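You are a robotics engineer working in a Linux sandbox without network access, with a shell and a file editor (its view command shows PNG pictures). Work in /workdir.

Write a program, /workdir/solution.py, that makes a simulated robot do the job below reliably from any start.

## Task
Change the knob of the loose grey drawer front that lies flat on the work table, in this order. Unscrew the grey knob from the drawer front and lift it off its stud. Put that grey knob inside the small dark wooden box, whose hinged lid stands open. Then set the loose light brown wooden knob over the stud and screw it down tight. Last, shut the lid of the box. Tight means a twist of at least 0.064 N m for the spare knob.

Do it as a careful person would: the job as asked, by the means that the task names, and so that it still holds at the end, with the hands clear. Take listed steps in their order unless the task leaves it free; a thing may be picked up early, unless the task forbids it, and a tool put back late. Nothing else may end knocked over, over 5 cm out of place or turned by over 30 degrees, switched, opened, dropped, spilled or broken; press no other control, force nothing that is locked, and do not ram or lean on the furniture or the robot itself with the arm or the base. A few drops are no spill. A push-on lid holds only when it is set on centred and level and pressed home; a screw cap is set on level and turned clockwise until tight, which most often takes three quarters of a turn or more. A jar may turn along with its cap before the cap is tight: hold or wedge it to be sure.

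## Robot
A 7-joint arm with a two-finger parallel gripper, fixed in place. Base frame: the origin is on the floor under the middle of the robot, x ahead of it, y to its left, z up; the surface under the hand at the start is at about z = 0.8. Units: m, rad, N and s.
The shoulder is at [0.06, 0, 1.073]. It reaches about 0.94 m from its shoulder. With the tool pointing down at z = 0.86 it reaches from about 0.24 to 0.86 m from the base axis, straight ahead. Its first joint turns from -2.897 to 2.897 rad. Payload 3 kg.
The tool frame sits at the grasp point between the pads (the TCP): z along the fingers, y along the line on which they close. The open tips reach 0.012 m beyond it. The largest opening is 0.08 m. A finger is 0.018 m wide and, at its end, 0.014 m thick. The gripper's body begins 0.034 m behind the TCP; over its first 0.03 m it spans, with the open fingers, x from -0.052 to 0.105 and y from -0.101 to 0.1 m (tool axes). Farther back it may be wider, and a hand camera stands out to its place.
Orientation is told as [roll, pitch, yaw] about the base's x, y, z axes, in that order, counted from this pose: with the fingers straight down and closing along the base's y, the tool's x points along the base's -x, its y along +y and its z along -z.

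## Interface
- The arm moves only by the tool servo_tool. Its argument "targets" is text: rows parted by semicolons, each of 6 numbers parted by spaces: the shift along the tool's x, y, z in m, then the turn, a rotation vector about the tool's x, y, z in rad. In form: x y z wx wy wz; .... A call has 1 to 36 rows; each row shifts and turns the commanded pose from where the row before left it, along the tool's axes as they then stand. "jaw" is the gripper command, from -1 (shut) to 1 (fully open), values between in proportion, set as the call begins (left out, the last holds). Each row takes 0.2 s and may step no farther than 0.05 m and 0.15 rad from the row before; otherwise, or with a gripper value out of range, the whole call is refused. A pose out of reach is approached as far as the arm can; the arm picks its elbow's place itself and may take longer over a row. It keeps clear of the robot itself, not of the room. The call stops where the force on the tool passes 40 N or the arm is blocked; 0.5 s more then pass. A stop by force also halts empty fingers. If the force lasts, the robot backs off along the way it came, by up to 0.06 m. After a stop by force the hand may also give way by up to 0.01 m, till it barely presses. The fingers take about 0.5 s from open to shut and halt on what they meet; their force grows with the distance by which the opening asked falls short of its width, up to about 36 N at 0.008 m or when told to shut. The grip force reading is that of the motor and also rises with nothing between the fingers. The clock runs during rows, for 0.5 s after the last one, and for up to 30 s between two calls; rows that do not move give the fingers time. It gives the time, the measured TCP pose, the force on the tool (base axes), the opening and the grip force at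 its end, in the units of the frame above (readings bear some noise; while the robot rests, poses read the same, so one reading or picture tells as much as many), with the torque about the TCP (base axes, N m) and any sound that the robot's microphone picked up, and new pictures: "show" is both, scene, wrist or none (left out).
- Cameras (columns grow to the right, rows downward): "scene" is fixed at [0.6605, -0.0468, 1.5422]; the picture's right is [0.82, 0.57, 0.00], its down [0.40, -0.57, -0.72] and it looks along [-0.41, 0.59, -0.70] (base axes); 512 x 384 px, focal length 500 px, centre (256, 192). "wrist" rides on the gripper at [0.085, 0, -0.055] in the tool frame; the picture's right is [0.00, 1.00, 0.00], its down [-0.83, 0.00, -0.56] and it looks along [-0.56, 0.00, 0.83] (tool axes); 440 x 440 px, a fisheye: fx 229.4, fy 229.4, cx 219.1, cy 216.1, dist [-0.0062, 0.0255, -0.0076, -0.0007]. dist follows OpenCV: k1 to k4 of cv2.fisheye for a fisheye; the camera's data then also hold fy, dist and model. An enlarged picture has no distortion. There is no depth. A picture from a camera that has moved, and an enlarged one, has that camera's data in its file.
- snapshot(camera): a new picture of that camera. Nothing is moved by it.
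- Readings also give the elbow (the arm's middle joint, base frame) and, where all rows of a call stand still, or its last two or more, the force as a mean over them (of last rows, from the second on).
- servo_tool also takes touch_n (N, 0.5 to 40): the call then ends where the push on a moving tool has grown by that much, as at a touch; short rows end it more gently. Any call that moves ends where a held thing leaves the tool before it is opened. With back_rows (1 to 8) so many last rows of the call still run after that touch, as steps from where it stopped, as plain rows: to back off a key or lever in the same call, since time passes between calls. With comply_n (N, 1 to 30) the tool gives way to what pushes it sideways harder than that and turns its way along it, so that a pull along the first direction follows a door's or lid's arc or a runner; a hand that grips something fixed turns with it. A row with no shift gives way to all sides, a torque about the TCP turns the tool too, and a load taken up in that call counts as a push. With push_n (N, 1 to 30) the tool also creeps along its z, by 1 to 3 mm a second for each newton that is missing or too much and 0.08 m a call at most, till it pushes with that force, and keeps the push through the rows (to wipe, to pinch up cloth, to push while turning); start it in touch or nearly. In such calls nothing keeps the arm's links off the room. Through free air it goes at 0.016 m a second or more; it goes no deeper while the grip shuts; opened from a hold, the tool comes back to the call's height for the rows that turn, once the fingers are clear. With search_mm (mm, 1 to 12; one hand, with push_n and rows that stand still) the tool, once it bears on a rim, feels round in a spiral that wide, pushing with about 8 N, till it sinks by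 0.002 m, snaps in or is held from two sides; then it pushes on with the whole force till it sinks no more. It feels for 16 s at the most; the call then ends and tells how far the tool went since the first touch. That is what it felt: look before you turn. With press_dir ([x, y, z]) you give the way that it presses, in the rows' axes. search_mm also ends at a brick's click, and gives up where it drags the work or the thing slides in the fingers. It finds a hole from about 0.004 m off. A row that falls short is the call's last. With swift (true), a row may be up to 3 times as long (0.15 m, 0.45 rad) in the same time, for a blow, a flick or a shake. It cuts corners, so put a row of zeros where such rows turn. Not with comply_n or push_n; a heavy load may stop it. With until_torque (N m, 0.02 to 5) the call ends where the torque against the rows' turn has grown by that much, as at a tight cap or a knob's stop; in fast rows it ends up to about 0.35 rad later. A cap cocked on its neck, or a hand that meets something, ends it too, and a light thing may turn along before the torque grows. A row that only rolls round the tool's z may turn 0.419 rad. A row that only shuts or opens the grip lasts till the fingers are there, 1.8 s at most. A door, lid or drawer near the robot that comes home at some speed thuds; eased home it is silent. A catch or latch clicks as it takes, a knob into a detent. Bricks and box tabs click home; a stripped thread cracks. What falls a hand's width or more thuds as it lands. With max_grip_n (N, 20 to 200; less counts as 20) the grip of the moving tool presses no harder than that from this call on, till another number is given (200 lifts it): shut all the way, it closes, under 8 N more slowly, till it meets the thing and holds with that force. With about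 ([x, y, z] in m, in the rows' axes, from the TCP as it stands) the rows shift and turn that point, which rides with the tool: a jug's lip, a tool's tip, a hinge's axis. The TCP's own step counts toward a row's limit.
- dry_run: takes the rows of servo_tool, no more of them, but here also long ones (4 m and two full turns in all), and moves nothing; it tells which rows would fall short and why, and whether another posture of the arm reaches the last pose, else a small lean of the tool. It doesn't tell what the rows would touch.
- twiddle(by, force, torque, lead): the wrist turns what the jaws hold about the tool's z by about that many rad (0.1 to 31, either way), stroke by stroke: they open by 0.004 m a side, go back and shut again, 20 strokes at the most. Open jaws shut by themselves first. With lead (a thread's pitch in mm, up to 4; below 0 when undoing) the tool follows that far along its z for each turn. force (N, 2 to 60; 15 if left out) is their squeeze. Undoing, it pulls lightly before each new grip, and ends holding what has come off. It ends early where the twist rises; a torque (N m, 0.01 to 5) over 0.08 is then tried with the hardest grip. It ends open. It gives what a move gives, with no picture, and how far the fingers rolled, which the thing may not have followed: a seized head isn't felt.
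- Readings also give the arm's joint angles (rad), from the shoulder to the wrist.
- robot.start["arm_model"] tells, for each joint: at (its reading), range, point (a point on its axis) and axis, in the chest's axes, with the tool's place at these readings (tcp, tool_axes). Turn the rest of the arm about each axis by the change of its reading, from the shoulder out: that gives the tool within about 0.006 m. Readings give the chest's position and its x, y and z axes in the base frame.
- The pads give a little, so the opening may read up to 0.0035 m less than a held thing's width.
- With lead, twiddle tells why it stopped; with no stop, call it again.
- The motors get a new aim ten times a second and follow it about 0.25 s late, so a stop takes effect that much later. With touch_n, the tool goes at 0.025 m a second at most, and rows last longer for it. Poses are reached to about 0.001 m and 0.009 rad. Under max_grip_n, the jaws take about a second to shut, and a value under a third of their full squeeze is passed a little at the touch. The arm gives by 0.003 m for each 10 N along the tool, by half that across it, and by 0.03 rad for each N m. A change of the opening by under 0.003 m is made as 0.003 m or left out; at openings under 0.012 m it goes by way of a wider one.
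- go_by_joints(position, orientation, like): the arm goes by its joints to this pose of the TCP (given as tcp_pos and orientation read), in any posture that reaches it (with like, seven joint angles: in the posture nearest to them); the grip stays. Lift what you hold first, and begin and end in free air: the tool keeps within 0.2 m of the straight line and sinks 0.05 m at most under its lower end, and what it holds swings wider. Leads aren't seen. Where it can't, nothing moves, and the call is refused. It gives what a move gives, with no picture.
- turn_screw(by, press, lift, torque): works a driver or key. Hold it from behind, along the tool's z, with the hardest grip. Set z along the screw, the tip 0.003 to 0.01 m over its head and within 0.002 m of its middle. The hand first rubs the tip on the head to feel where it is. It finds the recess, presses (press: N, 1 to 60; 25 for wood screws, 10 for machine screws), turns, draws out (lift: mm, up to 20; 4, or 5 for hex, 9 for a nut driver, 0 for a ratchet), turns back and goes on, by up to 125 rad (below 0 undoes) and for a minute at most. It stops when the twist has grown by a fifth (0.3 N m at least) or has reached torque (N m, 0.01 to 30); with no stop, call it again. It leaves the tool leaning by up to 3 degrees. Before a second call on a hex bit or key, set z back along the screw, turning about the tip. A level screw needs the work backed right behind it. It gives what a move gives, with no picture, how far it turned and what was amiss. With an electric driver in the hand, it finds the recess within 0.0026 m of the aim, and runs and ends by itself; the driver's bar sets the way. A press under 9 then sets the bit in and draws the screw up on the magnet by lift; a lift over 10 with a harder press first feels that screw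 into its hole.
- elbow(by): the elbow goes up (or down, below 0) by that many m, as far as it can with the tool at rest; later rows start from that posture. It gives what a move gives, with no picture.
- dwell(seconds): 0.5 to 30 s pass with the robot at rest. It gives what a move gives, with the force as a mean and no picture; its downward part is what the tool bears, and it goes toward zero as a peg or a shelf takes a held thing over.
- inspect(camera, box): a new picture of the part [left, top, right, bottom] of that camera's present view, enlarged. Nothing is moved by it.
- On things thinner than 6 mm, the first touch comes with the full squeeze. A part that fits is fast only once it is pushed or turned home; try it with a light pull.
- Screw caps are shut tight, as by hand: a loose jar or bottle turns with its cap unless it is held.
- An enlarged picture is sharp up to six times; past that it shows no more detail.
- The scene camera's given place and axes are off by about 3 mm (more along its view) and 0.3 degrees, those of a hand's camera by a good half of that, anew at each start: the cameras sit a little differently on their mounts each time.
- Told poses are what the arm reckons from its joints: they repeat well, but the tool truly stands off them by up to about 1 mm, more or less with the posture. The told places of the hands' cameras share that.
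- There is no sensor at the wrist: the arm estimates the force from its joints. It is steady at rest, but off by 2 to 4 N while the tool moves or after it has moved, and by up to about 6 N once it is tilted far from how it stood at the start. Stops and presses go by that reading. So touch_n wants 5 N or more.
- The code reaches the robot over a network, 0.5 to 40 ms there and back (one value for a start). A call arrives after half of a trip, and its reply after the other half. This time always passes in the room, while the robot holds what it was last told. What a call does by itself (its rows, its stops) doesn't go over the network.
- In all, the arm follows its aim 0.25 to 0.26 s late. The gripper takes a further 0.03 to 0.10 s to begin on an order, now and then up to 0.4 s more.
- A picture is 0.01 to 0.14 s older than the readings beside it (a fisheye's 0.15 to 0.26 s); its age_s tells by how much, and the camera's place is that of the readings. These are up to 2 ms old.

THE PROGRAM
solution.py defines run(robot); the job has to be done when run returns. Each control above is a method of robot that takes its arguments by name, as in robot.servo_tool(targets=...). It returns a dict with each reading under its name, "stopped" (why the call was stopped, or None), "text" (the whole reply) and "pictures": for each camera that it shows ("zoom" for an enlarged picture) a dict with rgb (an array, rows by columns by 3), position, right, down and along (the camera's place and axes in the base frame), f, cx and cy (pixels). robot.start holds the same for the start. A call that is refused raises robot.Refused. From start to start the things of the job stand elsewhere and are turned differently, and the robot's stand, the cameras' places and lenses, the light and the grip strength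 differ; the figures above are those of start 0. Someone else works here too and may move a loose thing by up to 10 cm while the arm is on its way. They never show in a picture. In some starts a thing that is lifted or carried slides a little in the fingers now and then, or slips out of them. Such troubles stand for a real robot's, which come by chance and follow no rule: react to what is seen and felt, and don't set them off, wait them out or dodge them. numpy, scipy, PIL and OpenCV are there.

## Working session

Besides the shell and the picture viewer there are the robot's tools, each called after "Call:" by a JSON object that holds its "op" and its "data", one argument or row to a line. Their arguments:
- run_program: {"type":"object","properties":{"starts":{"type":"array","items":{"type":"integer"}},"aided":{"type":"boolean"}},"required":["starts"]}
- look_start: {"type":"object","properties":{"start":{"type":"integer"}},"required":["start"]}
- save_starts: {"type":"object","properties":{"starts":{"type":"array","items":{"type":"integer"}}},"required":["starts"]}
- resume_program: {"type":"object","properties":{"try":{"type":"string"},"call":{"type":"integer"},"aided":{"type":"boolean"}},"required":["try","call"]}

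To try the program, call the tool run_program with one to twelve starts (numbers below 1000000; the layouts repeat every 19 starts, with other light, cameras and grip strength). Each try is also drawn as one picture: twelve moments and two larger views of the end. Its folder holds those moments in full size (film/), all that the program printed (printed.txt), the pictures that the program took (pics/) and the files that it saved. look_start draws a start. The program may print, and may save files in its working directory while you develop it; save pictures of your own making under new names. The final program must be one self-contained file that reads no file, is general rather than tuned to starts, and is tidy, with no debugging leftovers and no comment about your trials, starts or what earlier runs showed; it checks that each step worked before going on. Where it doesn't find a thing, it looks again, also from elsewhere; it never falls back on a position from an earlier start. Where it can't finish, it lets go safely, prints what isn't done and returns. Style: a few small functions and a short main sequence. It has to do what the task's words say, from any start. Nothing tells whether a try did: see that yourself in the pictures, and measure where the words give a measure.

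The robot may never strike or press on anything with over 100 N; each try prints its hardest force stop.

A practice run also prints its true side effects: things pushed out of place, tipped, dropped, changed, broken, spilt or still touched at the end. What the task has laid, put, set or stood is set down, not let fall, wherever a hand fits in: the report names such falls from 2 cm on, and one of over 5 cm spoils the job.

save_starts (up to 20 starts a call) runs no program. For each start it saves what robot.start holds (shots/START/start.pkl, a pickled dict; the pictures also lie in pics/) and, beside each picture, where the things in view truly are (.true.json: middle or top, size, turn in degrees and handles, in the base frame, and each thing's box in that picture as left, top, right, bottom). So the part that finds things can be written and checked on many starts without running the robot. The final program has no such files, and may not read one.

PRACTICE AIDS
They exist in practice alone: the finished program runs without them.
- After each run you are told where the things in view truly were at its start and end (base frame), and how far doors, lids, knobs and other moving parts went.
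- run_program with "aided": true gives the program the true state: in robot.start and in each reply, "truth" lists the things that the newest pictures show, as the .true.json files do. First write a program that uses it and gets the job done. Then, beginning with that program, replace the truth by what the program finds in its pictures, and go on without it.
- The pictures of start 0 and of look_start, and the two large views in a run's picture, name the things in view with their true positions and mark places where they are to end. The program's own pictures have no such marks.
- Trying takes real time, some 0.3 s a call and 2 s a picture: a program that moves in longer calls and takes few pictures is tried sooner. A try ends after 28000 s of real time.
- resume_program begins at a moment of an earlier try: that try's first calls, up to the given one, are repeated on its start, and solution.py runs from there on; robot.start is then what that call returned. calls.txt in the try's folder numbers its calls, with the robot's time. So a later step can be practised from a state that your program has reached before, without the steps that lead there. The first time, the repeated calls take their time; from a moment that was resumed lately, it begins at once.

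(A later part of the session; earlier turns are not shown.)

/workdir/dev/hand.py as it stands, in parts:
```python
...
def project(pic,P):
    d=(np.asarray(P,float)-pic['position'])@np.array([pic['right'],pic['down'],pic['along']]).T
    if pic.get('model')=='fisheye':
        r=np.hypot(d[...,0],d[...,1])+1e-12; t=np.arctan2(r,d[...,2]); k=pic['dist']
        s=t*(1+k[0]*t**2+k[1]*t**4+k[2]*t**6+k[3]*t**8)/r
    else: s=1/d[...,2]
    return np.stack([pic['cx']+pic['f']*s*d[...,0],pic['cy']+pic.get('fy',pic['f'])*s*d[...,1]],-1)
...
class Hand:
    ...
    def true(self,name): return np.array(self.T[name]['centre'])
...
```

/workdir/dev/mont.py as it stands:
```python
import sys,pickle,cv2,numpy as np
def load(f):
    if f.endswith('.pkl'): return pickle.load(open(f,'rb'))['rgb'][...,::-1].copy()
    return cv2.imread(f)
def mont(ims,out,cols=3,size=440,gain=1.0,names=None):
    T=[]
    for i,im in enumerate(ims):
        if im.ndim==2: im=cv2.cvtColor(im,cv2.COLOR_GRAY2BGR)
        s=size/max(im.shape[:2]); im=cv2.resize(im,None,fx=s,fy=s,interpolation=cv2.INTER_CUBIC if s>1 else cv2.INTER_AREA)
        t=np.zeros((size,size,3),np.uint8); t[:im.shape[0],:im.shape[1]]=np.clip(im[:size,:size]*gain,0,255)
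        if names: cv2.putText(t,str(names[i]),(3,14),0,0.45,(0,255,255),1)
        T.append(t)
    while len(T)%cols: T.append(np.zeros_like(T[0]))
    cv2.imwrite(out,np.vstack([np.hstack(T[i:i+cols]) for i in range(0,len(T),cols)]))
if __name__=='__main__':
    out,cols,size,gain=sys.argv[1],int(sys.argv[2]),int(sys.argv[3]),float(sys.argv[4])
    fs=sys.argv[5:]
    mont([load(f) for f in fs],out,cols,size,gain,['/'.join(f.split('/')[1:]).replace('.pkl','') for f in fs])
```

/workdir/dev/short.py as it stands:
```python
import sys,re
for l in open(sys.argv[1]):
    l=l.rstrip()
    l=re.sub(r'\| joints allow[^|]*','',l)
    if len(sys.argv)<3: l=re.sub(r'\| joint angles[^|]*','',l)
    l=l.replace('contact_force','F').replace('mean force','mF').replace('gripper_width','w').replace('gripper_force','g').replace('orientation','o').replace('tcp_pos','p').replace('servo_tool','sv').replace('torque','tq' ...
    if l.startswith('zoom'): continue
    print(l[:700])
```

Call:
{"op": "run_program", "data": {
  "starts": [1,5,6,18],
  "aided": true
}}

```text
start 1: the program ran to its end; ended at 74 s after 58 calls; force stops 0; side effects: none; picture: runs/010_start1/film.png
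truly, at the start (base frame, m): spare drawer front middle [0.251, 0.654, 0.82], turned 135.0 degrees; wooden knob middle [0.251, 0.654, 0.845], turned 135.0 degrees; keepsake box middle [0.539, 0.495, 0.837], turned 125.0 degrees; keepsake box lid middle [0.485, 0.457, 0.925], turned to 100.0 degrees (shut 0.0, open 100.0)
truly, at the end (base frame, m): spare drawer front middle [0.251, 0.654, 0.82], turned 135.0 degrees; wooden knob middle [0.251, 0.654, 0.845], turned 135.0 degrees; keepsake box middle [0.539, 0.495, 0.837], turned 125.0 degrees; keepsake box lid middle [0.539, 0.495, 0.882], turned to -0.0 degrees (shut 0.0, open 100.0); wood chip middle [0.611, 0.435, 0.802], turned 150.0 degrees; paint brush middle [0.661, 0.633, 0.808], turned 133.0 degrees; sanding block middle [0.693, 0.424, 0.815], turned 140.0 degrees; linen spray bottle trigger middle [0.495, 0.777, 0.98], turned to -0.0 degrees (shut 0.0, open 20.0); spare knob middle [0.438, 0.692, 0.817], turned 45.0 degrees; linen spray bottle middle [0.516, 0.799, 0.912], turned 45.0 degrees; rinsing jar middle [0.711, 0.76, 0.867], turned 45.0 degrees; paint jar middle [0.806, 0.665, 0.851], turned -45.0 degrees; wood chip middle [0.518, 0.303, 0.802], turned 62.0 degrees; sander switch middle [0.8, 0.308, 0.879], slid to 0.0 (shut 0.0, open 0.014); palm sander middle [0.847, 0.345, 0.865], turned -45.0 degrees; surface cleaner bottle middle [0.615, 0.87, 0.935], turned 45.0 degrees
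truly, parts that move: keepsake box lid turns from 0 (shut) to 100 (open) degrees: 100 at the start, -0 to 100 on the way, -0 at the end; linen spray bottle trigger turns from 0 (shut) to 20 (open) degrees: -0 at the start, -0 to -0 on the way, -0 at the end; desk fan speed dial turns from 0 (shut) to 120 (open) degrees: 0 at the start, 0 to 0 on the way, 0 at the end; desk fan vanes turns from 0 (shut) to 180 (open) degrees: 0 at the start, 0 to 0 on the way, 0 at the end; surface cleaner bottle trigger turns from 0 (shut) to 20 (open) degrees: -0 at the start, -0 to -0 on the way, -0 at the end; sander switch slides from 0 (shut) to 14 (open) mm: 0 at the start, 0 to 0 on the way, 0 at the end
27] | gripper_width: 0.0517 | gripper_force: 0.0 | joint angles: [0.644, 0.281, 0.194, 1.918, -0.066, 0.948, -2.885] | elbow: [0.1829, 0.1121, 1.3541] | joints allow a turn about the tool's z of: [5.061, -0.698]
sv {'jaw': -1, 'max_grip_n': 20} t: 58.3 | tcp_pos: [0.4759, 0.4505, 0.9896] | orientation: [0.0, 0.0, -2.529] | contact_force: [-1.1, 0.6, -0.4] | mean force: [-1.2, 0.62, -0.51] | torque: [0.1, -0.22, 0.25] | gripper_width: 0.0299 | gripper_force: 16.3 | joint angles: [0.644, 0.281, 0.194, 1.918, -0.066, 0.948, -2.883] | elbow: [0.1829, 0.1121, 1.3541] | joints allow a turn about the tool's z of: [5.061, -0.698]
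sv {} t: 63.6 | tcp_pos: [0.5871, 0.5285, 0.908] | orientation: [0.0, -0.002, -2.531] | contact_force: [1.6, 2.0, 1.0] | torque: [0.04, -0.14, 0.26] | gripper_width: 0.0299 | gripper_force: 16.1 | joint angles: [0.691, 0.806, 0.136, 1.286, -0.113, 1.058, -2.911] | elbow: [0.2719, 0.19, 1.2328] | joints allow a turn about the tool's z of: [5.411, -0.873]
   MOVED keepsake box lid [0.485, 0.457, 0.925] None -> [0.539, 0.495, 0.89] None None 9.4
   pic l2
lid 9.4
sv {'touch_n': 6} t: 71.3 | tcp_pos: [0.5879, 0.5292, 0.89] | orientation: [0.0, 0.005, -2.529] | contact_force: [-1.3, 0.9, -2.2] | torque: [0.09, -0.36, 0.38] | gripper_width: 0.0299 | gripper_force: 15.6 | joint angles: [0.689, 0.829, 0.138, 1.297, -0.122, 1.018, -2.908] | elbow: [0.2752, 0.192, 1.2261] | joints allow a turn about the tool's z of: [5.411, -0.873] | stopped in row 35: the force on the tool changed by as much as was asked; the commanded pose now lies on the row's line, as far along as the tool got
   MOVED keepsake box lid [0.539, 0.495, 0.89] None -> [0.539, 0.495, 0.882] None None 0.1
   pic l3
lid 0.1
sv {'jaw': 0.3} t: 72.2 | tcp_pos: [0.588, 0.5293, 0.8901] | orientation: [0.0, -0.002, -2.529] | contact_force: [-1.5, 0.4, -1.4] | mean force: [-1.59, 0.4, -1.57] | torque: [0.09, -0.5, 0.32] | gripper_width: 0.0517 | gripper_force: 0.1 | joint angles: [0.689, 0.834, 0.14, 1.285, -0.12, 1.033, -2.909] | elbow: [0.2761, 0.193, 1.2249] | joints allow a turn about the tool's z of: [5.411, -0.873]
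sv {} t: 73.6 | tcp_pos: [0.5869, 0.5294, 1.0396] | orientation: [0.0, 0.002, -2.529] | contact_force: [-0.8, 1.2, -0.6] | torque: [0.08, -0.3, 0.05] | gripper_width: 0.0517 | gripper_force: 0.1 | joint angles: [0.674, 0.703, 0.178, 1.124, -0.12, 1.321, -2.913] | elbow: [0.259, 0.178, 1.2611] | joints allow a turn about the tool's z of: [5.236, -0.873]
   pic l4
   pic l4s

start 5: the program ran to its end; ended at 76 s after 58 calls; force stops 0; side effects: none; picture: runs/010_start5/film.png
truly, at the start (base frame, m): spare drawer front middle [0.251, 0.654, 0.82], turned 135.0 degrees; wooden knob middle [0.251, 0.654, 0.845], turned 135.0 degrees; keepsake box middle [0.505, 0.493, 0.837], turned 173.0 degrees; keepsake box lid middle [0.497, 0.428, 0.925], turned to 100.0 degrees (shut 0.0, open 100.0)
truly, at the end (base frame, m): spare drawer front middle [0.251, 0.654, 0.82], turned 135.0 degrees; wooden knob middle [0.251, 0.654, 0.845], turned 135.0 degrees; keepsake box middle [0.504, 0.494, 0.837], turned 173.0 degrees; keepsake box lid middle [0.504, 0.494, 0.882], turned to -0.0 degrees (shut 0.0, open 100.0); spare knob middle [0.438, 0.693, 0.817], turned 44.0 degrees; wood chip middle [0.611, 0.435, 0.802], turned 150.0 degrees; paint brush middle [0.661, 0.633, 0.808], turned 133.0 degrees; linen spray bottle middle [0.516, 0.799, 0.912], turned 45.0 degrees; surface cleaner bottle trigger middle [0.589, 0.844, 1.025], turned to -0.0 degrees (shut 0.0, open 20.0); sanding block middle [0.693, 0.424, 0.815], turned 140.0 degrees; lid middle [0.806, 0.665, 0.899], turned -45.0 degrees; rinsing jar middle [0.711, 0.76, 0.867], turned 45.0 degrees; surface cleaner bottle middle [0.615, 0.87, 0.935], turned 45.0 degrees; paint jar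 middle [0.806, 0.665, 0.851], turned -45.0 degrees; sander switch middle [0.8, 0.308, 0.879], slid to 0.0 (shut 0.0, open 0.014); pine offcut middle [0.661, 0.237, 0.809], turned 135.0 degrees
truly, parts that move: keepsake box lid turns from 0 (shut) to 100 (open) degrees: 100 at the start, -0 to 100 on the way, -0 at the end; linen spray bottle trigger turns from 0 (shut) to 20 (open) degrees: -0 at the start, -0 to -0 on the way, -0 at the end; desk fan speed dial turns from 0 (shut) to 120 (open) degrees: 0 at the start, 0 to 0 on the way, 0 at the end; desk fan vanes turns from 0 (shut) to 180 (open) degrees: 0 at the start, 0 to 0 on the way, 0 at the end; surface cleaner bottle trigger turns from 0 (shut) to 20 (open) degrees: -0 at the start, -0 to -0 on the way, -0 at the end; sander switch slides from 0 (shut) to 14 (open) mm: 0 at the start, 0 to 0 on the way, 0 at the end
per_width: 0.0517 | gripper_force: 0.0 | joint angles: [-0.086, 0.391, 0.922, 1.95, -0.374, 0.981, -3.573] | elbow: [0.2309, 0.051, 1.346] | joints allow a turn about the tool's z of: [5.934, -0.349]
sv {'jaw': -1, 'max_grip_n': 20} t: 61.9 | tcp_pos: [0.496, 0.4165, 0.9895] | orientation: [0.0, 0.0, -1.7] | contact_force: [-0.4, -0.8, -0.9] | mean force: [-0.21, -0.74, -0.75] | torque: [0.15, -0.02, -0.14] | gripper_width: 0.0299 | gripper_force: 15.9 | joint angles: [-0.086, 0.391, 0.922, 1.95, -0.374, 0.981, -3.573] | elbow: [0.232, 0.051, 1.3461] | joints allow a turn about the tool's z of: [5.934, -0.349]
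sv {} t: 67.2 | tcp_pos: [0.5106, 0.5515, 0.9081] | orientation: [0.0, 0.002, -1.691] | contact_force: [0.4, 1.3, 0.4] | torque: [0.12, 0.18, -0.05] | gripper_width: 0.0299 | gripper_force: 16.1 | joint angles: [0.333, 0.831, 0.735, 1.478, -0.602, 1.066, -3.391] | elbow: [0.3019, 0.1419, 1.2411] | joints allow a turn about the tool's z of: [5.934, -0.349]
   MOVED keepsake box lid [0.497, 0.428, 0.925] None -> [0.503, 0.494, 0.89] None None 9.2
   pic l2
lid 9.2
sv {'touch_n': 6} t: 73.9 | tcp_pos: [0.5124, 0.5525, 0.8908] | orientation: [-0.002, 0.002, -1.693] | contact_force: [-1.5, -1.5, -1.8] | torque: [0.23, -0.06, -0.16] | gripper_width: 0.0299 | gripper_force: 15.9 | joint angles: [0.342, 0.86, 0.721, 1.471, -0.614, 1.044, -3.388] | elbow: [0.3051, 0.145, 1.232] | joints allow a turn about the tool's z of: [6.109, -0.349] | stopped in row 31: the force on the tool changed by as much as was asked; the commanded pose now lies on the row's line, as far along as the tool got
   MOVED keepsake box lid [0.503, 0.494, 0.89] None -> [0.504, 0.494, 0.882] None None 0.2
   pic l3
lid 0.2
sv {'jaw': 0.3} t: 74.8 | tcp_pos: [0.5124, 0.5526, 0.8909] | orientation: [-0.002, 0.002, -1.691] | contact_force: [-1.3, -1.7, -0.3] | mean force: [-1.31, -1.69, -0.54] | torque: [0.12, -0.07, -0.1] | gripper_width: 0.0517 | gripper_force: 0.1 | joint angles: [0.342, 0.86, 0.721, 1.471, -0.614, 1.044, -3.388] | elbow: [0.3051, 0.145, 1.232] | joints allow a turn about the tool's z of: [6.109, -0.349]
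sv {} t: 76.1 | tcp_pos: [0.5126, 0.5533, 1.0406] | orientation: [0.0, -0.005, -1.691] | contact_force: [0.2, -0.8, -0.6] | torque: [0.28, 0.03, -0.3] | gripper_width: 0.0517 | gripper_force: 0.0 | joint angles: [0.328, 0.71, 0.808, 1.325, -0.51, 1.319, -3.452] | elbow: [0.277, 0.137, 1.275] | joints allow a turn about the tool's z of: [5.76, -0.175]
   pic l4
   pic l4s

start 6: the program ran to its end; ended at 73 s after 58 calls; force stops 2, the hardest at 52 N; side effects: knob tipped; picture: runs/010_start6/film.png
truly, at the start (base frame, m): spare drawer front middle [0.251, 0.654, 0.82], turned 135.0 degrees; wooden knob middle [0.251, 0.654, 0.845], turned 135.0 degrees; keepsake box middle [0.528, 0.564, 0.837], turned 101.0 degrees; keepsake box lid middle [0.463, 0.552, 0.925], turned to 100.0 degrees (shut 0.0, open 100.0)
truly, at the end (base frame, m): spare drawer front middle [0.251, 0.654, 0.82], turned 135.0 degrees; wooden knob middle [0.251, 0.654, 0.845], turned 135.0 degrees; keepsake box middle [0.494, 0.57, 0.837], turned 122.0 degrees; keepsake box lid middle [0.494, 0.571, 0.882], turned to -0.0 degrees (shut 0.0, open 100.0); linen spray bottle trigger middle [0.495, 0.777, 0.98], turned to -0.0 degrees (shut 0.0, open 20.0); spare knob middle [0.529, 0.683, 0.815], turned 133.0 degrees; surface cleaner bottle trigger middle [0.589, 0.844, 1.025], turned to -0.0 degrees (shut 0.0, open 20.0); linen spray bottle middle [0.516, 0.799, 0.912], turned 45.0 degrees; paint brush middle [0.661, 0.633, 0.808], turned 133.0 degrees; rinsing jar middle [0.711, 0.76, 0.867], turned 45.0 degrees; wood chip middle [0.611, 0.435, 0.802], turned 150.0 degrees; lid middle [0.806, 0.665, 0.899], turned -45.0 degrees; surface cleaner bottle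 middle [0.615, 0.87, 0.935], turned 45.0 degrees; sanding block middle [0.693, 0.424, 0.815], turned 140.0 degrees; paint jar middle [0.806, 0.665, 0.851], turned -45.0 degrees; desk fan vanes middle [0.406, 0.964, 1.065], turned to 0.0 degrees (shut 0.0, open 180.0)
truly, parts that move: keepsake box lid turns from 0 (shut) to 100 (open) degrees: 100 at the start, -0 to 100 on the way, -0 at the end; linen spray bottle trigger turns from 0 (shut) to 20 (open) degrees: -0 at the start, -0 to -0 on the way, -0 at the end; desk fan speed dial turns from 0 (shut) to 120 (open) degrees: 0 at the start, 0 to 0 on the way, 0 at the end; desk fan vanes turns from 0 (shut) to 180 (open) degrees: 0 at the start, 0 to 0 on the way, 0 at the end; surface cleaner bottle trigger turns from 0 (shut) to 20 (open) degrees: -0 at the start, -0 to -0 on the way, -0 at the end
 angles: [0.59, 0.4, 0.417, 1.777, -0.18, 1.007, -2.63] | elbow: [0.2009, 0.1349, 1.3351] | joints allow a turn about the tool's z of: [4.887, -1.047] | stops so far: 2, the hardest at 52 N
sv {'jaw': -1, 'max_grip_n': 20} t: 59.1 | tcp_pos: [0.4285, 0.5297, 0.9904] | orientation: [-0.005, -0.003, -2.578] | contact_force: [1.8, 1.7, 0.8] | mean force: [1.85, 1.65, 0.81] | torque: [-0.14, 0.13, -0.11] | gripper_width: 0.0 | gripper_force: 15.7 | joint angles: [0.59, 0.4, 0.417, 1.777, -0.18, 1.005, -2.63] | elbow: [0.2009, 0.1349, 1.3351] | joints allow a turn about the tool's z of: [4.887, -1.047] | stops so far: 2, the hardest at 52 N
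sv {} t: 64.4 | tcp_pos: [0.5427, 0.5997, 0.9063] | orientation: [0.007, -0.007, -2.585] | contact_force: [0.8, 3.1, -0.8] | torque: [-0.35, -0.03, -0.05] | gripper_width: 0.0 | gripper_force: 15.4 | joint angles: [0.693, 0.942, 0.335, 1.084, -0.298, 1.168, -2.679] | elbow: [0.275, 0.214, 1.1961] | joints allow a turn about the tool's z of: [5.061, -1.047] | stops so far: 2, the hardest at 52 N
   pic l2
lid -0.0
sv {'touch_n': 6} t: 70.3 | tcp_pos: [0.5457, 0.6024, 0.8957] | orientation: [-0.002, 0.005, -2.585] | contact_force: [0.0, 2.5, 1.0] | torque: [-0.24, 0.03, -0.05] | gripper_width: 0.0 | gripper_force: 15.9 | joint angles: [0.693, 0.963, 0.335, 1.077, -0.304, 1.14, -2.681] | elbow: [0.2769, 0.215, 1.1891] | joints allow a turn about the tool's z of: [5.061, -1.047] | stops so far: 2, the hardest at 52 N | stopped in row 27: the force on the tool changed by as much as was asked; the commanded pose now lies on the row's line, as far along as the tool got
   pic l3
lid -0.0
sv {'jaw': 0.3} t: 71.2 | tcp_pos: [0.5455, 0.6025, 0.8957] | orientation: [-0.002, 0.005, -2.585] | contact_force: [0.0, 2.6, 0.3] | mean force: [-0.11, 2.58, 0.36] | torque: [-0.17, 0.02, -0.04] | gripper_width: 0.0523 | gripper_force: 0.1 | joint angles: [0.693, 0.963, 0.337, 1.079, -0.304, 1.14, -2.681] | elbow: [0.2769, 0.215, 1.1891] | joints allow a turn about the tool's z of: [5.061, -1.047] | stops so far: 2, the hardest at 52 N
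sv {} t: 72.5 | tcp_pos: [0.546, 0.6017, 1.0461] | orientation: [-0.005, -0.002, -2.578] | contact_force: [0.7, 2.7, 0.0] | torque: [-0.21, 0.03, -0.12] | gripper_width: 0.0523 | gripper_force: 0.0 | joint angles: [0.719, 0.895, 0.367, 0.808, -0.279, 1.475, -2.724] | elbow: [0.262, 0.216, 1.211] | joints allow a turn about the tool's z of: [4.887, -0.873] | stops so far: 2, the hardest at 52 N
   pic l4
   pic l4s

start 18: the program ran to its end; ended at 71 s after 58 calls; force stops 0; side effects: none; picture: runs/010_start18/film.png
truly, at the start (base frame, m): spare drawer front middle [0.287, 0.689, 0.82], turned 135.0 degrees; wooden knob middle [0.287, 0.689, 0.845], turned 135.0 degrees; keepsake box middle [0.539, 0.502, 0.837], turned 117.0 degrees; keepsake box lid middle [0.48, 0.472, 0.925], turned to 100.0 degrees (shut 0.0, open 100.0)
truly, at the end (base frame, m): spare drawer front middle [0.287, 0.689, 0.82], turned 135.0 degrees; wooden knob middle [0.287, 0.689, 0.845], turned 135.0 degrees; keepsake box middle [0.54, 0.503, 0.837], turned 117.0 degrees; keepsake box lid middle [0.541, 0.503, 0.882], turned to -0.0 degrees (shut 0.0, open 100.0); wood chip middle [0.647, 0.47, 0.802], turned 150.0 degrees; sanding block middle [0.728, 0.459, 0.815], turned 140.0 degrees; paint brush middle [0.697, 0.668, 0.808], turned 133.0 degrees; wood chip middle [0.553, 0.338, 0.802], turned 62.0 degrees; spare knob middle [0.475, 0.728, 0.817], turned 45.0 degrees; sander switch middle [0.836, 0.343, 0.879], slid to 0.0 (shut 0.0, open 0.014); linen spray bottle middle [0.552, 0.834, 0.912], turned 45.0 degrees; rinsing jar middle [0.746, 0.795, 0.867], turned 45.0 degrees; paint jar middle [0.842, 0.7, 0.851], turned -45.0 degrees; pine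 offcut middle [0.697, 0.272, 0.809], turned 135.0 degrees; palm sander middle [0.882, 0.38, 0.865], turned -45.0 degrees; stirring stick middle [0.909, 0.541, 0.802], turned 138.0 degrees
truly, parts that move: keepsake box lid turns from 0 (shut) to 100 (open) degrees: 100 at the start, -0 to 100 on the way, -0 at the end; linen spray bottle trigger turns from 0 (shut) to 20 (open) degrees: -0 at the start, -0 to -0 on the way, -0 at the end; desk fan speed dial turns from 0 (shut) to 120 (open) degrees: 0 at the start, 0 to 0 on the way, 0 at the end; desk fan vanes turns from 0 (shut) to 180 (open) degrees: 0 at the start, 0 to 0 on the way, 0 at the end; sander switch slides from 0 (shut) to 14 (open) mm: 0 at the start, 0 to 0 on the way, 0 at the end; surface cleaner bottle trigger turns from 0 (shut) to 20 (open) degrees: -0 at the start, -0 to -0 on the way, -0 at the end
3, 0.16] | gripper_width: 0.0518 | gripper_force: 0.1 | joint angles: [0.658, 0.311, 0.211, 1.878, -0.086, 0.963, -2.705] | elbow: [0.187, 0.12, 1.349] | joints allow a turn about the tool's z of: [4.887, -1.047]
sv {'jaw': -1, 'max_grip_n': 20} t: 56.1 | tcp_pos: [0.4705, 0.4673, 0.9895] | orientation: [0.005, 0.0, -2.671] | contact_force: [1.0, -0.2, -1.6] | mean force: [1.09, -0.87, -1.78] | torque: [0.3, 0.01, 0.11] | gripper_width: 0.0295 | gripper_force: 16.3 | joint angles: [0.656, 0.309, 0.211, 1.88, -0.084, 0.963, -2.707] | elbow: [0.1858, 0.1192, 1.3489] | joints allow a turn about the tool's z of: [4.887, -1.047]
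sv {} t: 61.4 | tcp_pos: [0.5914, 0.5287, 0.908] | orientation: [0.0, 0.0, -2.669] | contact_force: [3.5, 0.4, 1.6] | torque: [0.25, 0.2, 0.21] | gripper_width: 0.0299 | gripper_force: 17.2 | joint angles: [0.681, 0.817, 0.147, 1.269, -0.122, 1.063, -2.773] | elbow: [0.275, 0.1901, 1.2301] | joints allow a turn about the tool's z of: [5.236, -1.047]
   MOVED keepsake box lid [0.48, 0.472, 0.925] None -> [0.54, 0.502, 0.89] None None 9.7
   pic l2
lid 9.7
sv {'touch_n': 6} t: 69.0 | tcp_pos: [0.5929, 0.5298, 0.8897] | orientation: [0.0, 0.002, -2.669] | contact_force: [0.1, -0.9, -0.4] | torque: [0.32, -0.06, 0.16] | gripper_width: 0.0299 | gripper_force: 16.3 | joint angles: [0.681, 0.848, 0.147, 1.262, -0.129, 1.037, -2.772] | elbow: [0.2789, 0.193, 1.2208] | joints allow a turn about the tool's z of: [5.236, -1.047] | stopped in row 36: the force on the tool changed by as much as was asked; the commanded pose now lies on the row's line, as far along as the tool got
   MOVED keepsake box lid [0.54, 0.502, 0.89] None -> [0.541, 0.503, 0.882] None None 0.1
   pic l3
lid 0.1
sv {'jaw': 0.3} t: 70.0 | tcp_pos: [0.5929, 0.5298, 0.8897] | orientation: [0.0, 0.002, -2.669] | contact_force: [0.0, -1.1, 0.6] | mean force: [0.09, -1.01, 0.31] | torque: [0.34, -0.02, 0.15] | gripper_width: 0.0518 | gripper_force: 0.0 | joint angles: [0.681, 0.848, 0.147, 1.262, -0.129, 1.037, -2.772] | elbow: [0.2789, 0.193, 1.2208] | joints allow a turn about the tool's z of: [5.236, -1.047]
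sv {} t: 71.3 | tcp_pos: [0.5927, 0.53, 1.0389] | orientation: [0.0, 0.002, -2.669] | contact_force: [0.9, -0.3, -1.6] | torque: [0.04, 0.12, -0.08] | gripper_width: 0.0518 | gripper_force: 0.1 | joint angles: [0.668, 0.726, 0.185, 1.089, -0.127, 1.335, -2.779] | elbow: [0.263, 0.1801, 1.2549] | joints allow a turn about the tool's z of: [5.061, -0.873]
   pic l4
   pic l4s
```

```bash
cd /workdir; ls runs; for R in runs/01[0-3]*; do echo == $R; python3 dev/short.py $R/printed.txt | grep -i "moved\|stopped\|heard\|lid\|lean\|width\|short\|Error" | cut -c1-330; done
```

```text
002_start0
003_start0
004_start0
005_start0
006_start0
007_start0
008_start0
009_start0
010_start1
010_start18
010_start5
010_start6
== runs/010_start1
lean 0.0
   MOVED spare knob [0.438 0.693 0.817] 45.0 -> [0.437 0.692 0.881] 44.0 0 None
   MOVED spare knob [0.437 0.692 0.881] 44.0 -> [0.25 0.652 0.893] 45.0 0 None
width 0.0346 in hand [0.00169521 0.00030152 0.01190862] {'name': 'spare knob' 'centre': [0.25 0.652 0.893] 'size': [0.036 0.035 0.035] 'yaw': 45.0 'tilt': 0 'foot_top_z': [0.875 0.91] 'handles': [[0.25 0.652 0.901]]}
   MOVED spare knob [0.25 0.652 0.893] 45.0 -> [0.437 0.692 0.883] 44.0 0 None
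   MOVED spare knob [0.437 0.692 0.883] 44.0 -> [0.438 0.692 0.817] 45.0 0 None
   MOVED keepsake box lid [0.485 0.457 0.925] None -> [0.539 0.495 0.89] None None 9.4
lid 9.4
sv {'touch_n': 6} t: 71.3 | p: [0.5879 0.5292 0.89] | o: [0.0 0.005 -2.529] | F: [-1.3 0.9 -2.2] | tq: [0.09 -0.36 0.38] | w: 0.0299 | g: 15.6 | elbow: [0.2752 0.192 1.2261] | stopped in row 35: the force on the tool changed by as much as was asked; the commanded pose now lies on the row's line as far along as the tool got
   MOVED keepsake box lid [0.539 0.495 0.89] None -> [0.539 0.495 0.882] None None 0.1
lid 0.1
== runs/010_start18
lean 0.26
   MOVED spare knob [0.474 0.728 0.817] 45.0 -> [0.474 0.728 0.881] 45.0 0 None
   MOVED spare knob [0.474 0.728 0.881] 45.0 -> [0.286 0.69 0.893] 45.0 0 None
width 0.0349 in hand [0.00371487 0.00015012 0.01184302] {'name': 'spare knob' 'centre': [0.286 0.689 0.893] 'size': [0.036 0.035 0.035] 'yaw': 45.0 'tilt': 0 'foot_top_z': [0.876 0.911] 'handles': [[0.286 0.689 0.902]]}
   MOVED spare knob [0.286 0.689 0.893] 45.0 -> [0.474 0.727 0.882] 44.0 1 None
   MOVED spare knob [0.474 0.727 0.882] 44.0 -> [0.475 0.728 0.817] 45.0 0 None
   MOVED keepsake box lid [0.48 0.472 0.925] None -> [0.54 0.502 0.89] None None 9.7
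lid 9.7
sv {'touch_n': 6} t: 69.0 | p: [0.5929 0.5298 0.8897] | o: [0.0 0.002 -2.669] | F: [0.1 -0.9 -0.4] | tq: [0.32 -0.06 0.16] | w: 0.0299 | g: 16.3 | elbow: [0.2789 0.193 1.2208] | stopped in row 36: the force on the tool changed by as much as was asked; the commanded pose now lies on the row's line as far along as the tool got
   MOVED keepsake box lid [0.54 0.502 0.89] None -> [0.541 0.503 0.882] None None 0.1
lid 0.1
== runs/010_start5
lean 0.0
   MOVED spare knob [0.439 0.693 0.817] 45.0 -> [0.438 0.693 0.883] 44.0 0 None
   MOVED spare knob [0.439 0.693 0.883] 44.0 -> [0.251 0.654 0.894] 45.0 0 None
width 0.0347 in hand [0.00045916 0.000288   0.01099983] {'name': 'spare knob' 'centre': [0.251 0.654 0.894] 'size': [0.036 0.035 0.035] 'yaw': 45.0 'tilt': 0 'foot_top_z': [0.877 0.912] 'handles': [[0.251 0.654 0.903]]}
   MOVED spare knob [0.251 0.654 0.894] 45.0 -> [0.438 0.693 0.883] 45.0 0 None
   MOVED spare knob [0.438 0.693 0.883] 45.0 -> [0.438 0.693 0.817] 44.0 0 None
   MOVED keepsake box lid [0.497 0.428 0.925] None -> [0.503 0.494 0.89] None None 9.2
lid 9.2
sv {'touch_n': 6} t: 73.9 | p: [0.5124 0.5525 0.8908] | o: [-0.002 0.002 -1.693] | F: [-1.5 -1.5 -1.8] | tq: [0.23 -0.06 -0.16] | w: 0.0299 | g: 15.9 | elbow: [0.3051 0.145 1.232] | stopped in row 31: the force on the tool changed by as much as was asked; the commanded pose now lies on the row's line as far along as the tool got
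   MOVED keepsake box lid [0.503 0.494 0.89] None -> [0.504 0.494 0.882] None None 0.2
lid 0.2
== runs/010_start6
lean 0.0
sv {} t: 26.0 | p: [0.411 0.6426 0.9868] | o: [-0.005 0.007 1.073] | F: [0.3 0.8 1.5] | tq: [-0.13 0.06 -0.04] | w: 0.0642 | g: 0.7 | elbow: [0.187 0.2281 1.2699] | stops so far: 1 the hardest at 40 N | stopped in row 5: the force on the tool passed its limit at 40 N (the readings are from after the stop); the commanded pose is 
sv {} t: 27.3 | p: [0.4173 0.658 0.9812] | o: [-0.037 -0.012 1.068] | F: [0.7 0.6 -0.8] | tq: [-0.1 0.02 0.01] | w: 0.064 | g: 0.1 | elbow: [0.1889 0.239 1.2551] | stops so far: 2 the hardest at 52 N | stopped in row 4: the force on the tool passed its limit at 52 N (the readings are from after the stop); the commanded pose is n
   MOVED keepsake box lid [0.463 0.552 0.925] None -> [0.46 0.555 0.925] None None 100.0
sv {'touch_n': 8} t: 34.3 | p: [0.4362 0.6932 0.8406] | o: [0.003 -0.005 1.07] | F: [0.9 1.4 0.9] | tq: [-0.22 0.02 -0.09] | w: 0.064 | g: 0.1 | elbow: [0.215 0.2791 1.144] | stops so far: 2 the hardest at 52 N | stopped in row 32: the force on the tool changed by as much as was asked; the commanded pose now lies on the row's li
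sv {} t: 37.9 | p: [0.4406 0.6905 0.8848] | o: [0.035 0.003 1.08] | F: [0.0 2.5 0.0] | tq: [-0.29 -0.06 -0.2] | w: 0.0 | g: 16.1 | elbow: [0.218 0.2721 1.1601] | stops so far: 2 the hardest at 52 N | stopped in row 4: the held thing left the tool; the commanded pose is now the measured one
   MOVED spare knob [0.439 0.693 0.817] 45.0 -> [0.528 0.679 0.815] 113.0 67 None
   MOVED keepsake box [0.526 0.567 0.837] 99.0 -> [0.492 0.573 0.837] 121.0 0 None
   MOVED keepsake box lid [0.461 0.556 0.925] None -> [0.436 0.539 0.925] None None 100.0
   MOVED spare knob [0.528 0.679 0.815] 115.0 -> [0.529 0.683 0.815] 133.0 68 None
width 0.0 in hand [-0.15850099 -0.23034332  0.09      ] {'name': 'spare knob' 'centre': [0.529 0.683 0.815] 'size': [0.036 0.035 0.035] 'yaw': 133.0 'tilt': 68 'foot_top_z': [0.788 0.841] 'handles': [[0.521 0.686 0.818]]}
   MOVED keepsake box lid [0.436 0.539 0.925] None -> [0.448 0.543 0.927] None None 85.7
sv {'touch_n': 6} t: 46.6 | p: [0.4396 0.6939 0.8405] | o: [-0.005 -0.004 1.065] | F: [-1.1 4.3 2.0] | tq: [-0.5 -0.32 -0.19] | w: 0.0 | g: 16.1 | elbow: [0.218 0.278 1.138] | stops so far: 2 the hardest at 52 N | stopped in row 14: the force on the tool changed by as much as was asked; the commanded pose now lies on the row's l
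sv {} t: 48.5 | p: [0.4393 0.6927 0.9189] | o: [0.007 -0.003 1.065] | F: [0.8 2.3 -0.7] | tq: [-0.26 -0.07 -0.08] | w: 0.0522 | g: 0.0 | elbow: [0.2148 0.2701 1.1719] | heard: thud | stops so far: 2 the hardest at 52 N
   MOVED keepsake box lid [0.448 0.543 0.927] None -> [0.494 0.571 0.882] None None -0.0
lid -0.0
sv {'touch_n': 6} t: 70.3 | p: [0.5457 0.6024 0.8957] | o: [-0.002 0.005 -2.585] | F: [0.0 2.5 1.0] | tq: [-0.24 0.03 -0.05] | w: 0.0 | g: 15.9 | elbow: [0.2769 0.215 1.1891] | stops so far: 2 the hardest at 52 N | stopped in row 27: the force on the tool changed by as much as was asked; the commanded pose now lies on the row's 
lid -0.0
```

```bash
cd /workdir; R=runs/010_start6; python3 dev/mont.py pics/m.png 4 380 1.4 $R/k0.pkl $R/k1.pkl $R/k3s.pkl $R/k7.pkl runs/010_start1/b3s.pkl runs/010_start18/k3s.pkl runs/010_start5/k3s.pkl runs/010_start18/k2.pkl
```

```text
(no output)
```

View /workdir/pics/m.png

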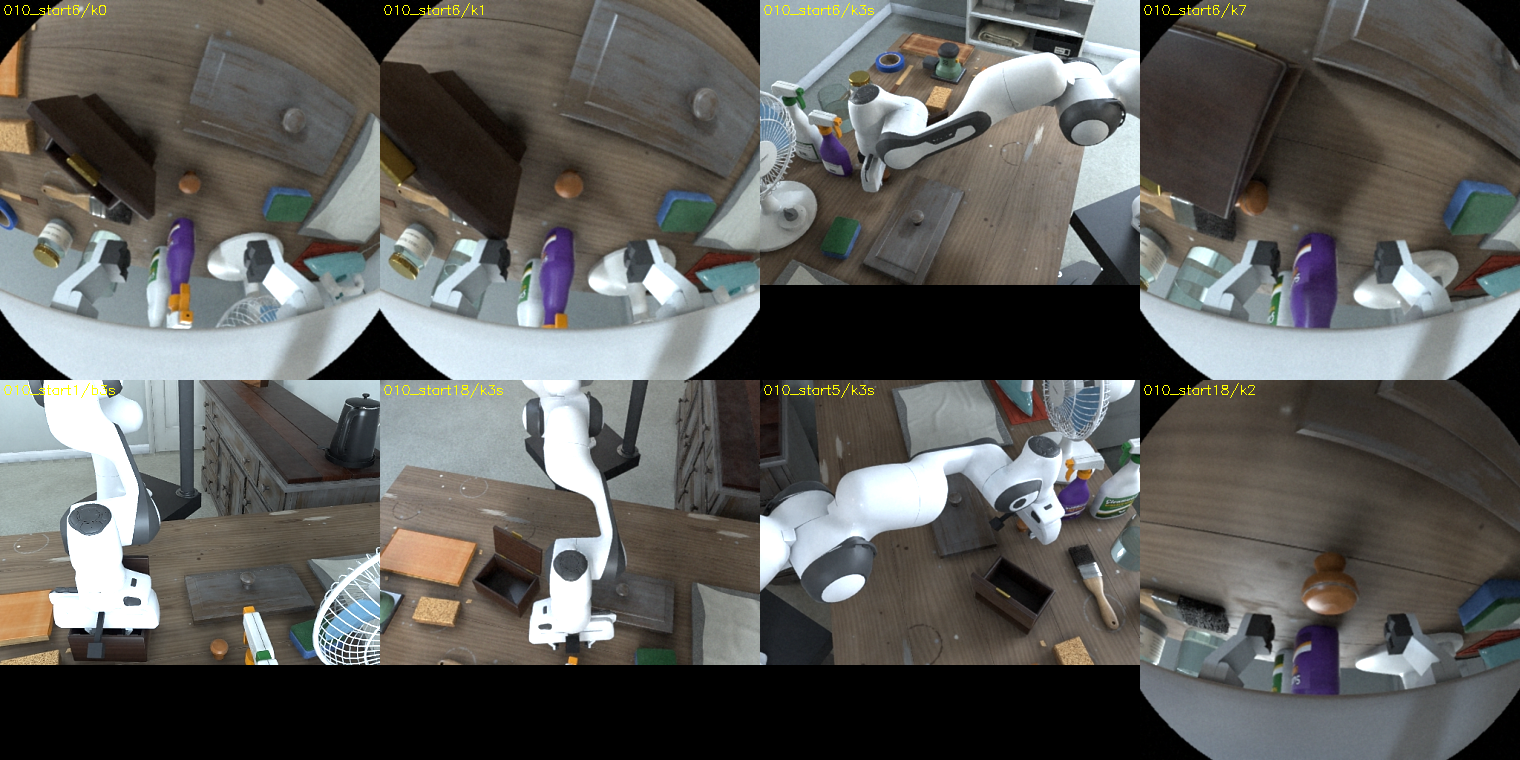

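```bash
cd /workdir; cat > dev/hm.py <<'E'
import sys; sys.path.insert(0,'dev')
from hand import *
from mont import mont
import itertools
L=lambda f: pickle.load(open(f,'rb'))
ims=[]
for f in ['1/b3s','18/b3s','5/b3s','5/k3s','18/k3s','6/k3s','1/l4s','5/l4s']:
    p=L(f'runs/010_start{f}.pkl'); k=4
    im=cv2.resize(p['rgb'][...,::-1],None,fx=k,fy=k,interpolation=cv2.INTER_CUBIC); im=(im*0.9).astype(np.uint8)
    def pr(P): return tuple(((project(p,p['tcp']+p['axes']@P)+0.0)*k).astype(int))
    for lo,hi,c in [((-.032,-.102,-.105),(.032,.102,-.034),(0,0,255)),((.065,-.02,-.085),(.105,.02,-.04),(0,255,0))]:
        C=np.array(list(itertools.product(*zip(lo,hi))))
        for i in range(8):
            for j in range(i):
                if (C[i]!=C[j]).sum()==1: cv2.line(im,pr(C[i]),pr(C[j]),c,1)
    for z in(-.11,-.15,-.2):
        cv2.polylines(im,[np.array([pr(np.array([.046*np.cos(a),.046*np.sin(a),z])) for a in np.linspace(0,6.28,20)])],1,(255,0,0),1)
    u,v=pr(np.array([0,0,-.1])); im=cv2.copyMakeBorder(im,400,400,400,400,0); ims.append(im[v+80:v+720,u+80:u+720])
mont(ims,'pics/m.png',4,380)
E
python3 dev/hm.py
```

```text
(no output)
```

View /workdir/pics/m.png

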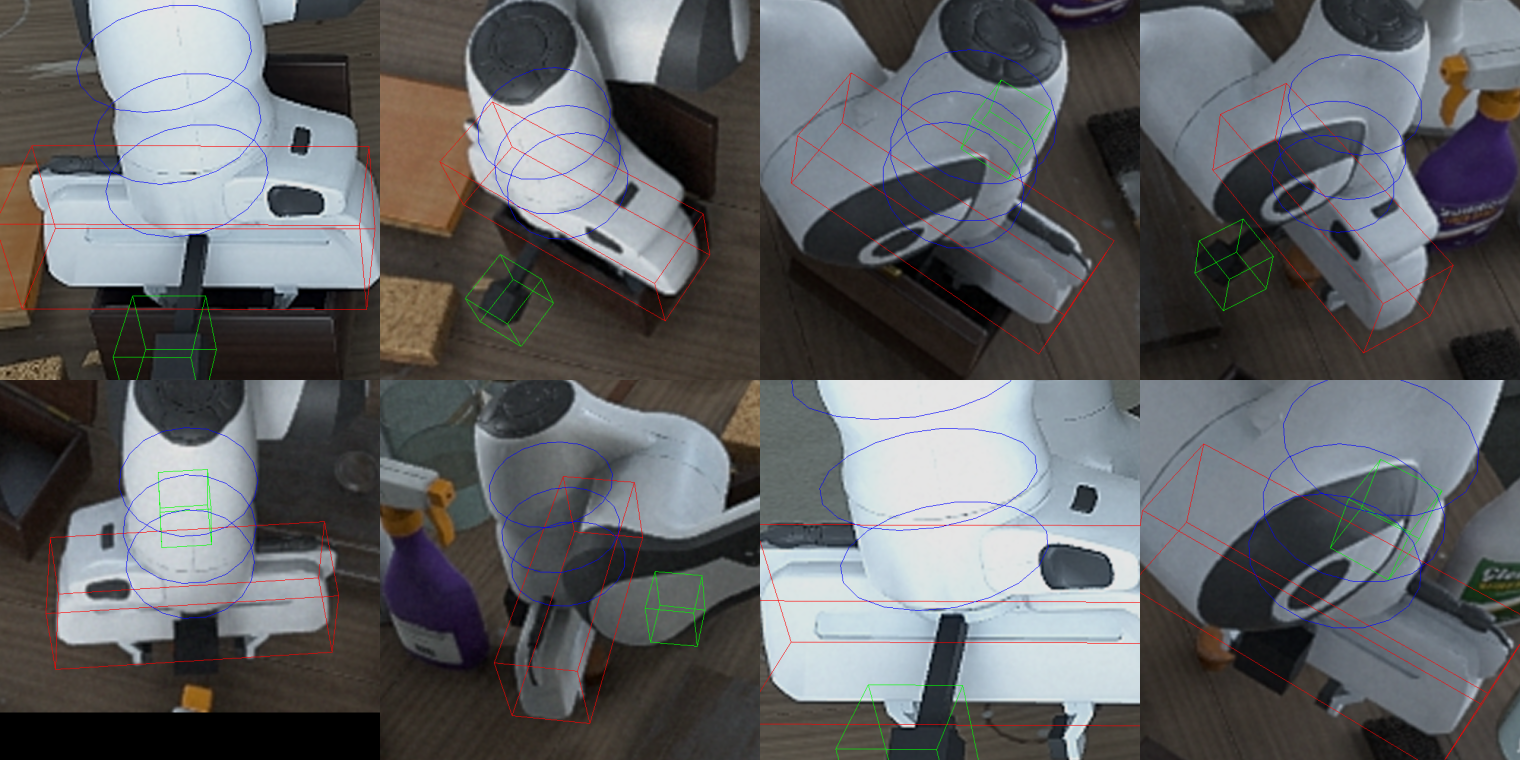

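```bash
cd /workdir; cat > dev/col.py <<'E'
import sys,json; sys.path.insert(0,'dev')
from hand import *
def feat(rgb):
    l=np.log(cv2.GaussianBlur(rgb.astype(np.float32),(0,0),1)+4)
    return np.dstack([l.mean(2),l[...,0]-l[...,2],l[...,0]+l[...,2]-2*l[...,1]])
def med(F,p,P):
    uv=project(p,P).round().astype(int); ok=(uv>=0).all(1)&(uv[:,0]<F.shape[1])&(uv[:,1]<F.shape[0])
    return np.median(F[uv[ok,1],uv[ok,0]],0) if ok.sum()>len(P)/2 else np.full(3,np.nan)
rng=np.random.default_rng(0)
np.set_printoptions(precision=2,suppress=True,linewidth=200,sign=' ',floatmode='fixed')
for c in('scene','wrist'):
  for s in range(19):
    d=pickle.load(open(f'shots/{s}/start.pkl','rb'))
    T={t['name']:t for t in json.load(open(f'shots/{s}/pics/000_scene.true.json'))['things']}
    K=np.array(T['wooden knob']['centre']); y=np.radians(T['wooden knob']['yaw']-135)
    S=K+Rotation.from_euler('z',y).apply([0.188,0.039,0]); S[2]=0.826
    p=d['pictures'][c]; F=feat(p['rgb']); R=Rotation.from_euler('z',T['wooden knob']['yaw'],degrees=True)
    U=rng.uniform(-1,1,(400,3))
    tab=med(F,p,R.apply(U*[.2,.07,0]+[-.05,.17,0])+[K[0],K[1],.8])
    fr=med(F,p,R.apply(U*[.13,.065,0])+[K[0],K[1],.825])
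    bx=med(F,p,U*[.04,.04,.03]+T['keepsake box']['centre'])
    sp=med(F,p,U*.007+S)
    print(c,s,tab,'front',fr-tab,'box',bx-tab,'spare',sp-tab)
E
python3 dev/col.py
```

```text
scene 0 [ 4.40  0.27 -0.05] front [-0.10 -0.25  0.04] box [-0.91 -0.08  0.11] spare [-0.56  0.19  0.12]
scene 1 [ 4.30  0.21 -0.06] front [-0.11 -0.24  0.04] box [-1.30 -0.05  0.16] spare [ 0.13  0.57 -0.03]
scene 2 [ 4.31  0.32 -0.03] front [-0.02 -0.25  0.03] box [-1.15 -0.10  0.11] spare [ 0.26  0.58 -0.06]
scene 3 [ 4.27  0.23 -0.09] front [-0.07 -0.23  0.03] box [-1.58 -0.14  0.08] spare [ 0.01  0.53 -0.01]
scene 4 [ 4.16  0.28 -0.11] front [-0.02 -0.24  0.03] box [-1.06 -0.22  0.03] spare [ 0.10  0.55 -0.03]
scene 5 [ 4.13  0.23 -0.02] front [-0.09 -0.25  0.04] box [-1.27 -0.09  0.08] spare [ 0.15  0.53 -0.01]
scene 6 [ 4.44  0.20 -0.02] front [-0.19 -0.19  0.02] box [-1.40  0.30  0.05] spare [-0.43  0.64 -0.05]
scene 7 [ 4.26  0.12  0.01] front [-0.11 -0.22  0.02] box [-1.21 -0.07  0.12] spare [-0.18  0.49 -0.02]
scene 8 [ 4.25  0.18 -0.05] front [-0.04 -0.26  0.04] box [-1.20 -0.03  0.08] spare [ 0.18  0.52 -0.03]
scene 9 [ 4.33  0.15 -0.04] front [-0.12 -0.22  0.02] box [-1.70 -0.06  0.08] spare [ 0.04  0.54 -0.02]
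scene 10 [ 4.24  0.24 -0.03] front [-0.03 -0.21  0.02] box [-1.06 -0.10  0.10] spare [ 0.32  0.54 -0.01]
scene 11 [ 4.24  0.26 -0.08] front [-0.12 -0.24  0.04] box [-1.58 -0.07  0.10] spare [ 0.08  0.59 -0.04]
scene 12 [ 4.24  0.32 -0.01] front [-0.01 -0.25  0.02] box [-1.04 -0.15  0.08] spare [ 0.25  0.40  0.00]
scene 13 [ 4.34  0.22 -0.03] front [-0.10 -0.23  0.04] box [-1.12 -0.26  0.06] spare [ 0.17  0.53 -0.03]
scene 14 [ 4.21  0.21 -0.05] front [-0.04 -0.22  0.03] box [-0.60  0.15  0.11] spare [ 0.11  0.57 -0.04]
scene 15 [ 4.36  0.24 -0.02] front [-0.09 -0.22  0.02] box [-1.59 -0.04  0.11] spare [-0.09  0.49 -0.01]
scene 16 [ 4.43  0.26 -0.03] front [-0.11 -0.18  0.02] box [-1.84  0.09  0.12] spare [-0.01  0.54 -0.01]
scene 17 [ 4.32  0.26 -0.08] front [-0.10 -0.23  0.03] box [-1.25  0.03  0.14] spare [ 0.97 -0.30  0.01]
scene 18 [ 4.26  0.25 -0.02] front [-0.09 -0.22  0.03] box [-1.16 -0.19  0.09] spare [ 0.14  0.57 -0.03]
wrist 0 [ 4.32  0.24  0.00] front [-0.14 -0.21  0.03] box [-1.63  0.35  0.10] spare [-0.27  0.56 -0.02]
wrist 1 [ 4.39  0.07 -0.01] front [ 0.07 -0.25  0.03] box [-1.32  0.19  0.11] spare [-0.05  0.40  0.03]
wrist 2 [ nan  nan  nan] front [ nan  nan  nan] box [ nan  nan  nan] spare [ nan  nan  nan]
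wrist 3 [ 4.03  0.22 -0.08] front [-0.04 -0.25  0.04] box [-1.00 -0.30  0.05] spare [ 0.15  0.41  0.04]
wrist 4 [ 4.12  0.36 -0.12] front [ 0.06 -0.23  0.03] box [-1.60  0.04  0.10] spare [ 0.10  0.46  0.02]
wrist 5 [ 4.10  0.20 -0.02] front [-0.06 -0.25  0.03] box [-1.45 -0.20  0.06] spare [ 0.05  0.43  0.05]
wrist 6 [ 4.36  0.24 -0.05] front [-0.01 -0.24  0.04] box [-1.40  0.14  0.09] spare [-0.86 -0.27  0.04]
wrist 7 [ 4.12  0.21 -0.01] front [-0.08 -0.26  0.03] box [-1.01 -0.20  0.08] spare [ 0.05  0.42  0.01]
wrist 8 [ 4.17  0.18 -0.02] front [-0.02 -0.26  0.03] box [-1.45 -0.21  0.10] spare [ 0.08  0.39  0.05]
wrist 9 [ 3.87  0.25 -0.02] front [ nan  nan  nan] box [-1.45  0.07  0.19] spare [ nan  nan  nan]
wrist 10 [ 4.10  0.25 -0.06] front [ 0.06 -0.20  0.02] box [-0.62 -0.17  0.03] spare [ 0.36  0.51 -0.01]
wrist 11 [ 4.19  0.21 -0.07] front [-0.15 -0.19  0.02] box [-1.44 -0.02  0.11] spare [-0.09  0.56 -0.02]
wrist 12 [ 4.35  0.33 -0.01] front [ 0.08 -0.23  0.01] box [-1.44  0.37  0.11] spare [ 0.27  0.25  0.05]
wrist 13 [ 4.19  0.21  0.00] front [-0.09 -0.25  0.04] box [-1.42  0.22  0.10] spare [ 0.03  0.42  0.03]
wrist 14 [ 3.79  0.24 -0.04] front [ nan  nan  nan] box [-1.01  0.13  0.17] spare [-0.37  0.56  0.04]
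wrist 15 [ 4.21  0.24 -0.01] front [-0.16 -0.22  0.03] box [-1.26 -0.20  0.06] spare [ 0.00  0.55 -0.03]
wrist 16 [ 4.17  0.29 -0.04] front [-0.15 -0.23  0.04] box [-1.27 -0.15  0.05] spare [ 0.07  0.52 -0.01]
wrist 17 [ 4.26  0.21 -0.05] front [ 0.02 -0.23  0.01] box [-1.32  0.13  0.11] spare [ 0.01  0.42  0.01]
wrist 18 [ 4.26  0.21 -0.04] front [-0.10 -0.23  0.03] box [-1.30  0.26  0.10] spare [ 0.36  0.15  0.07]
```

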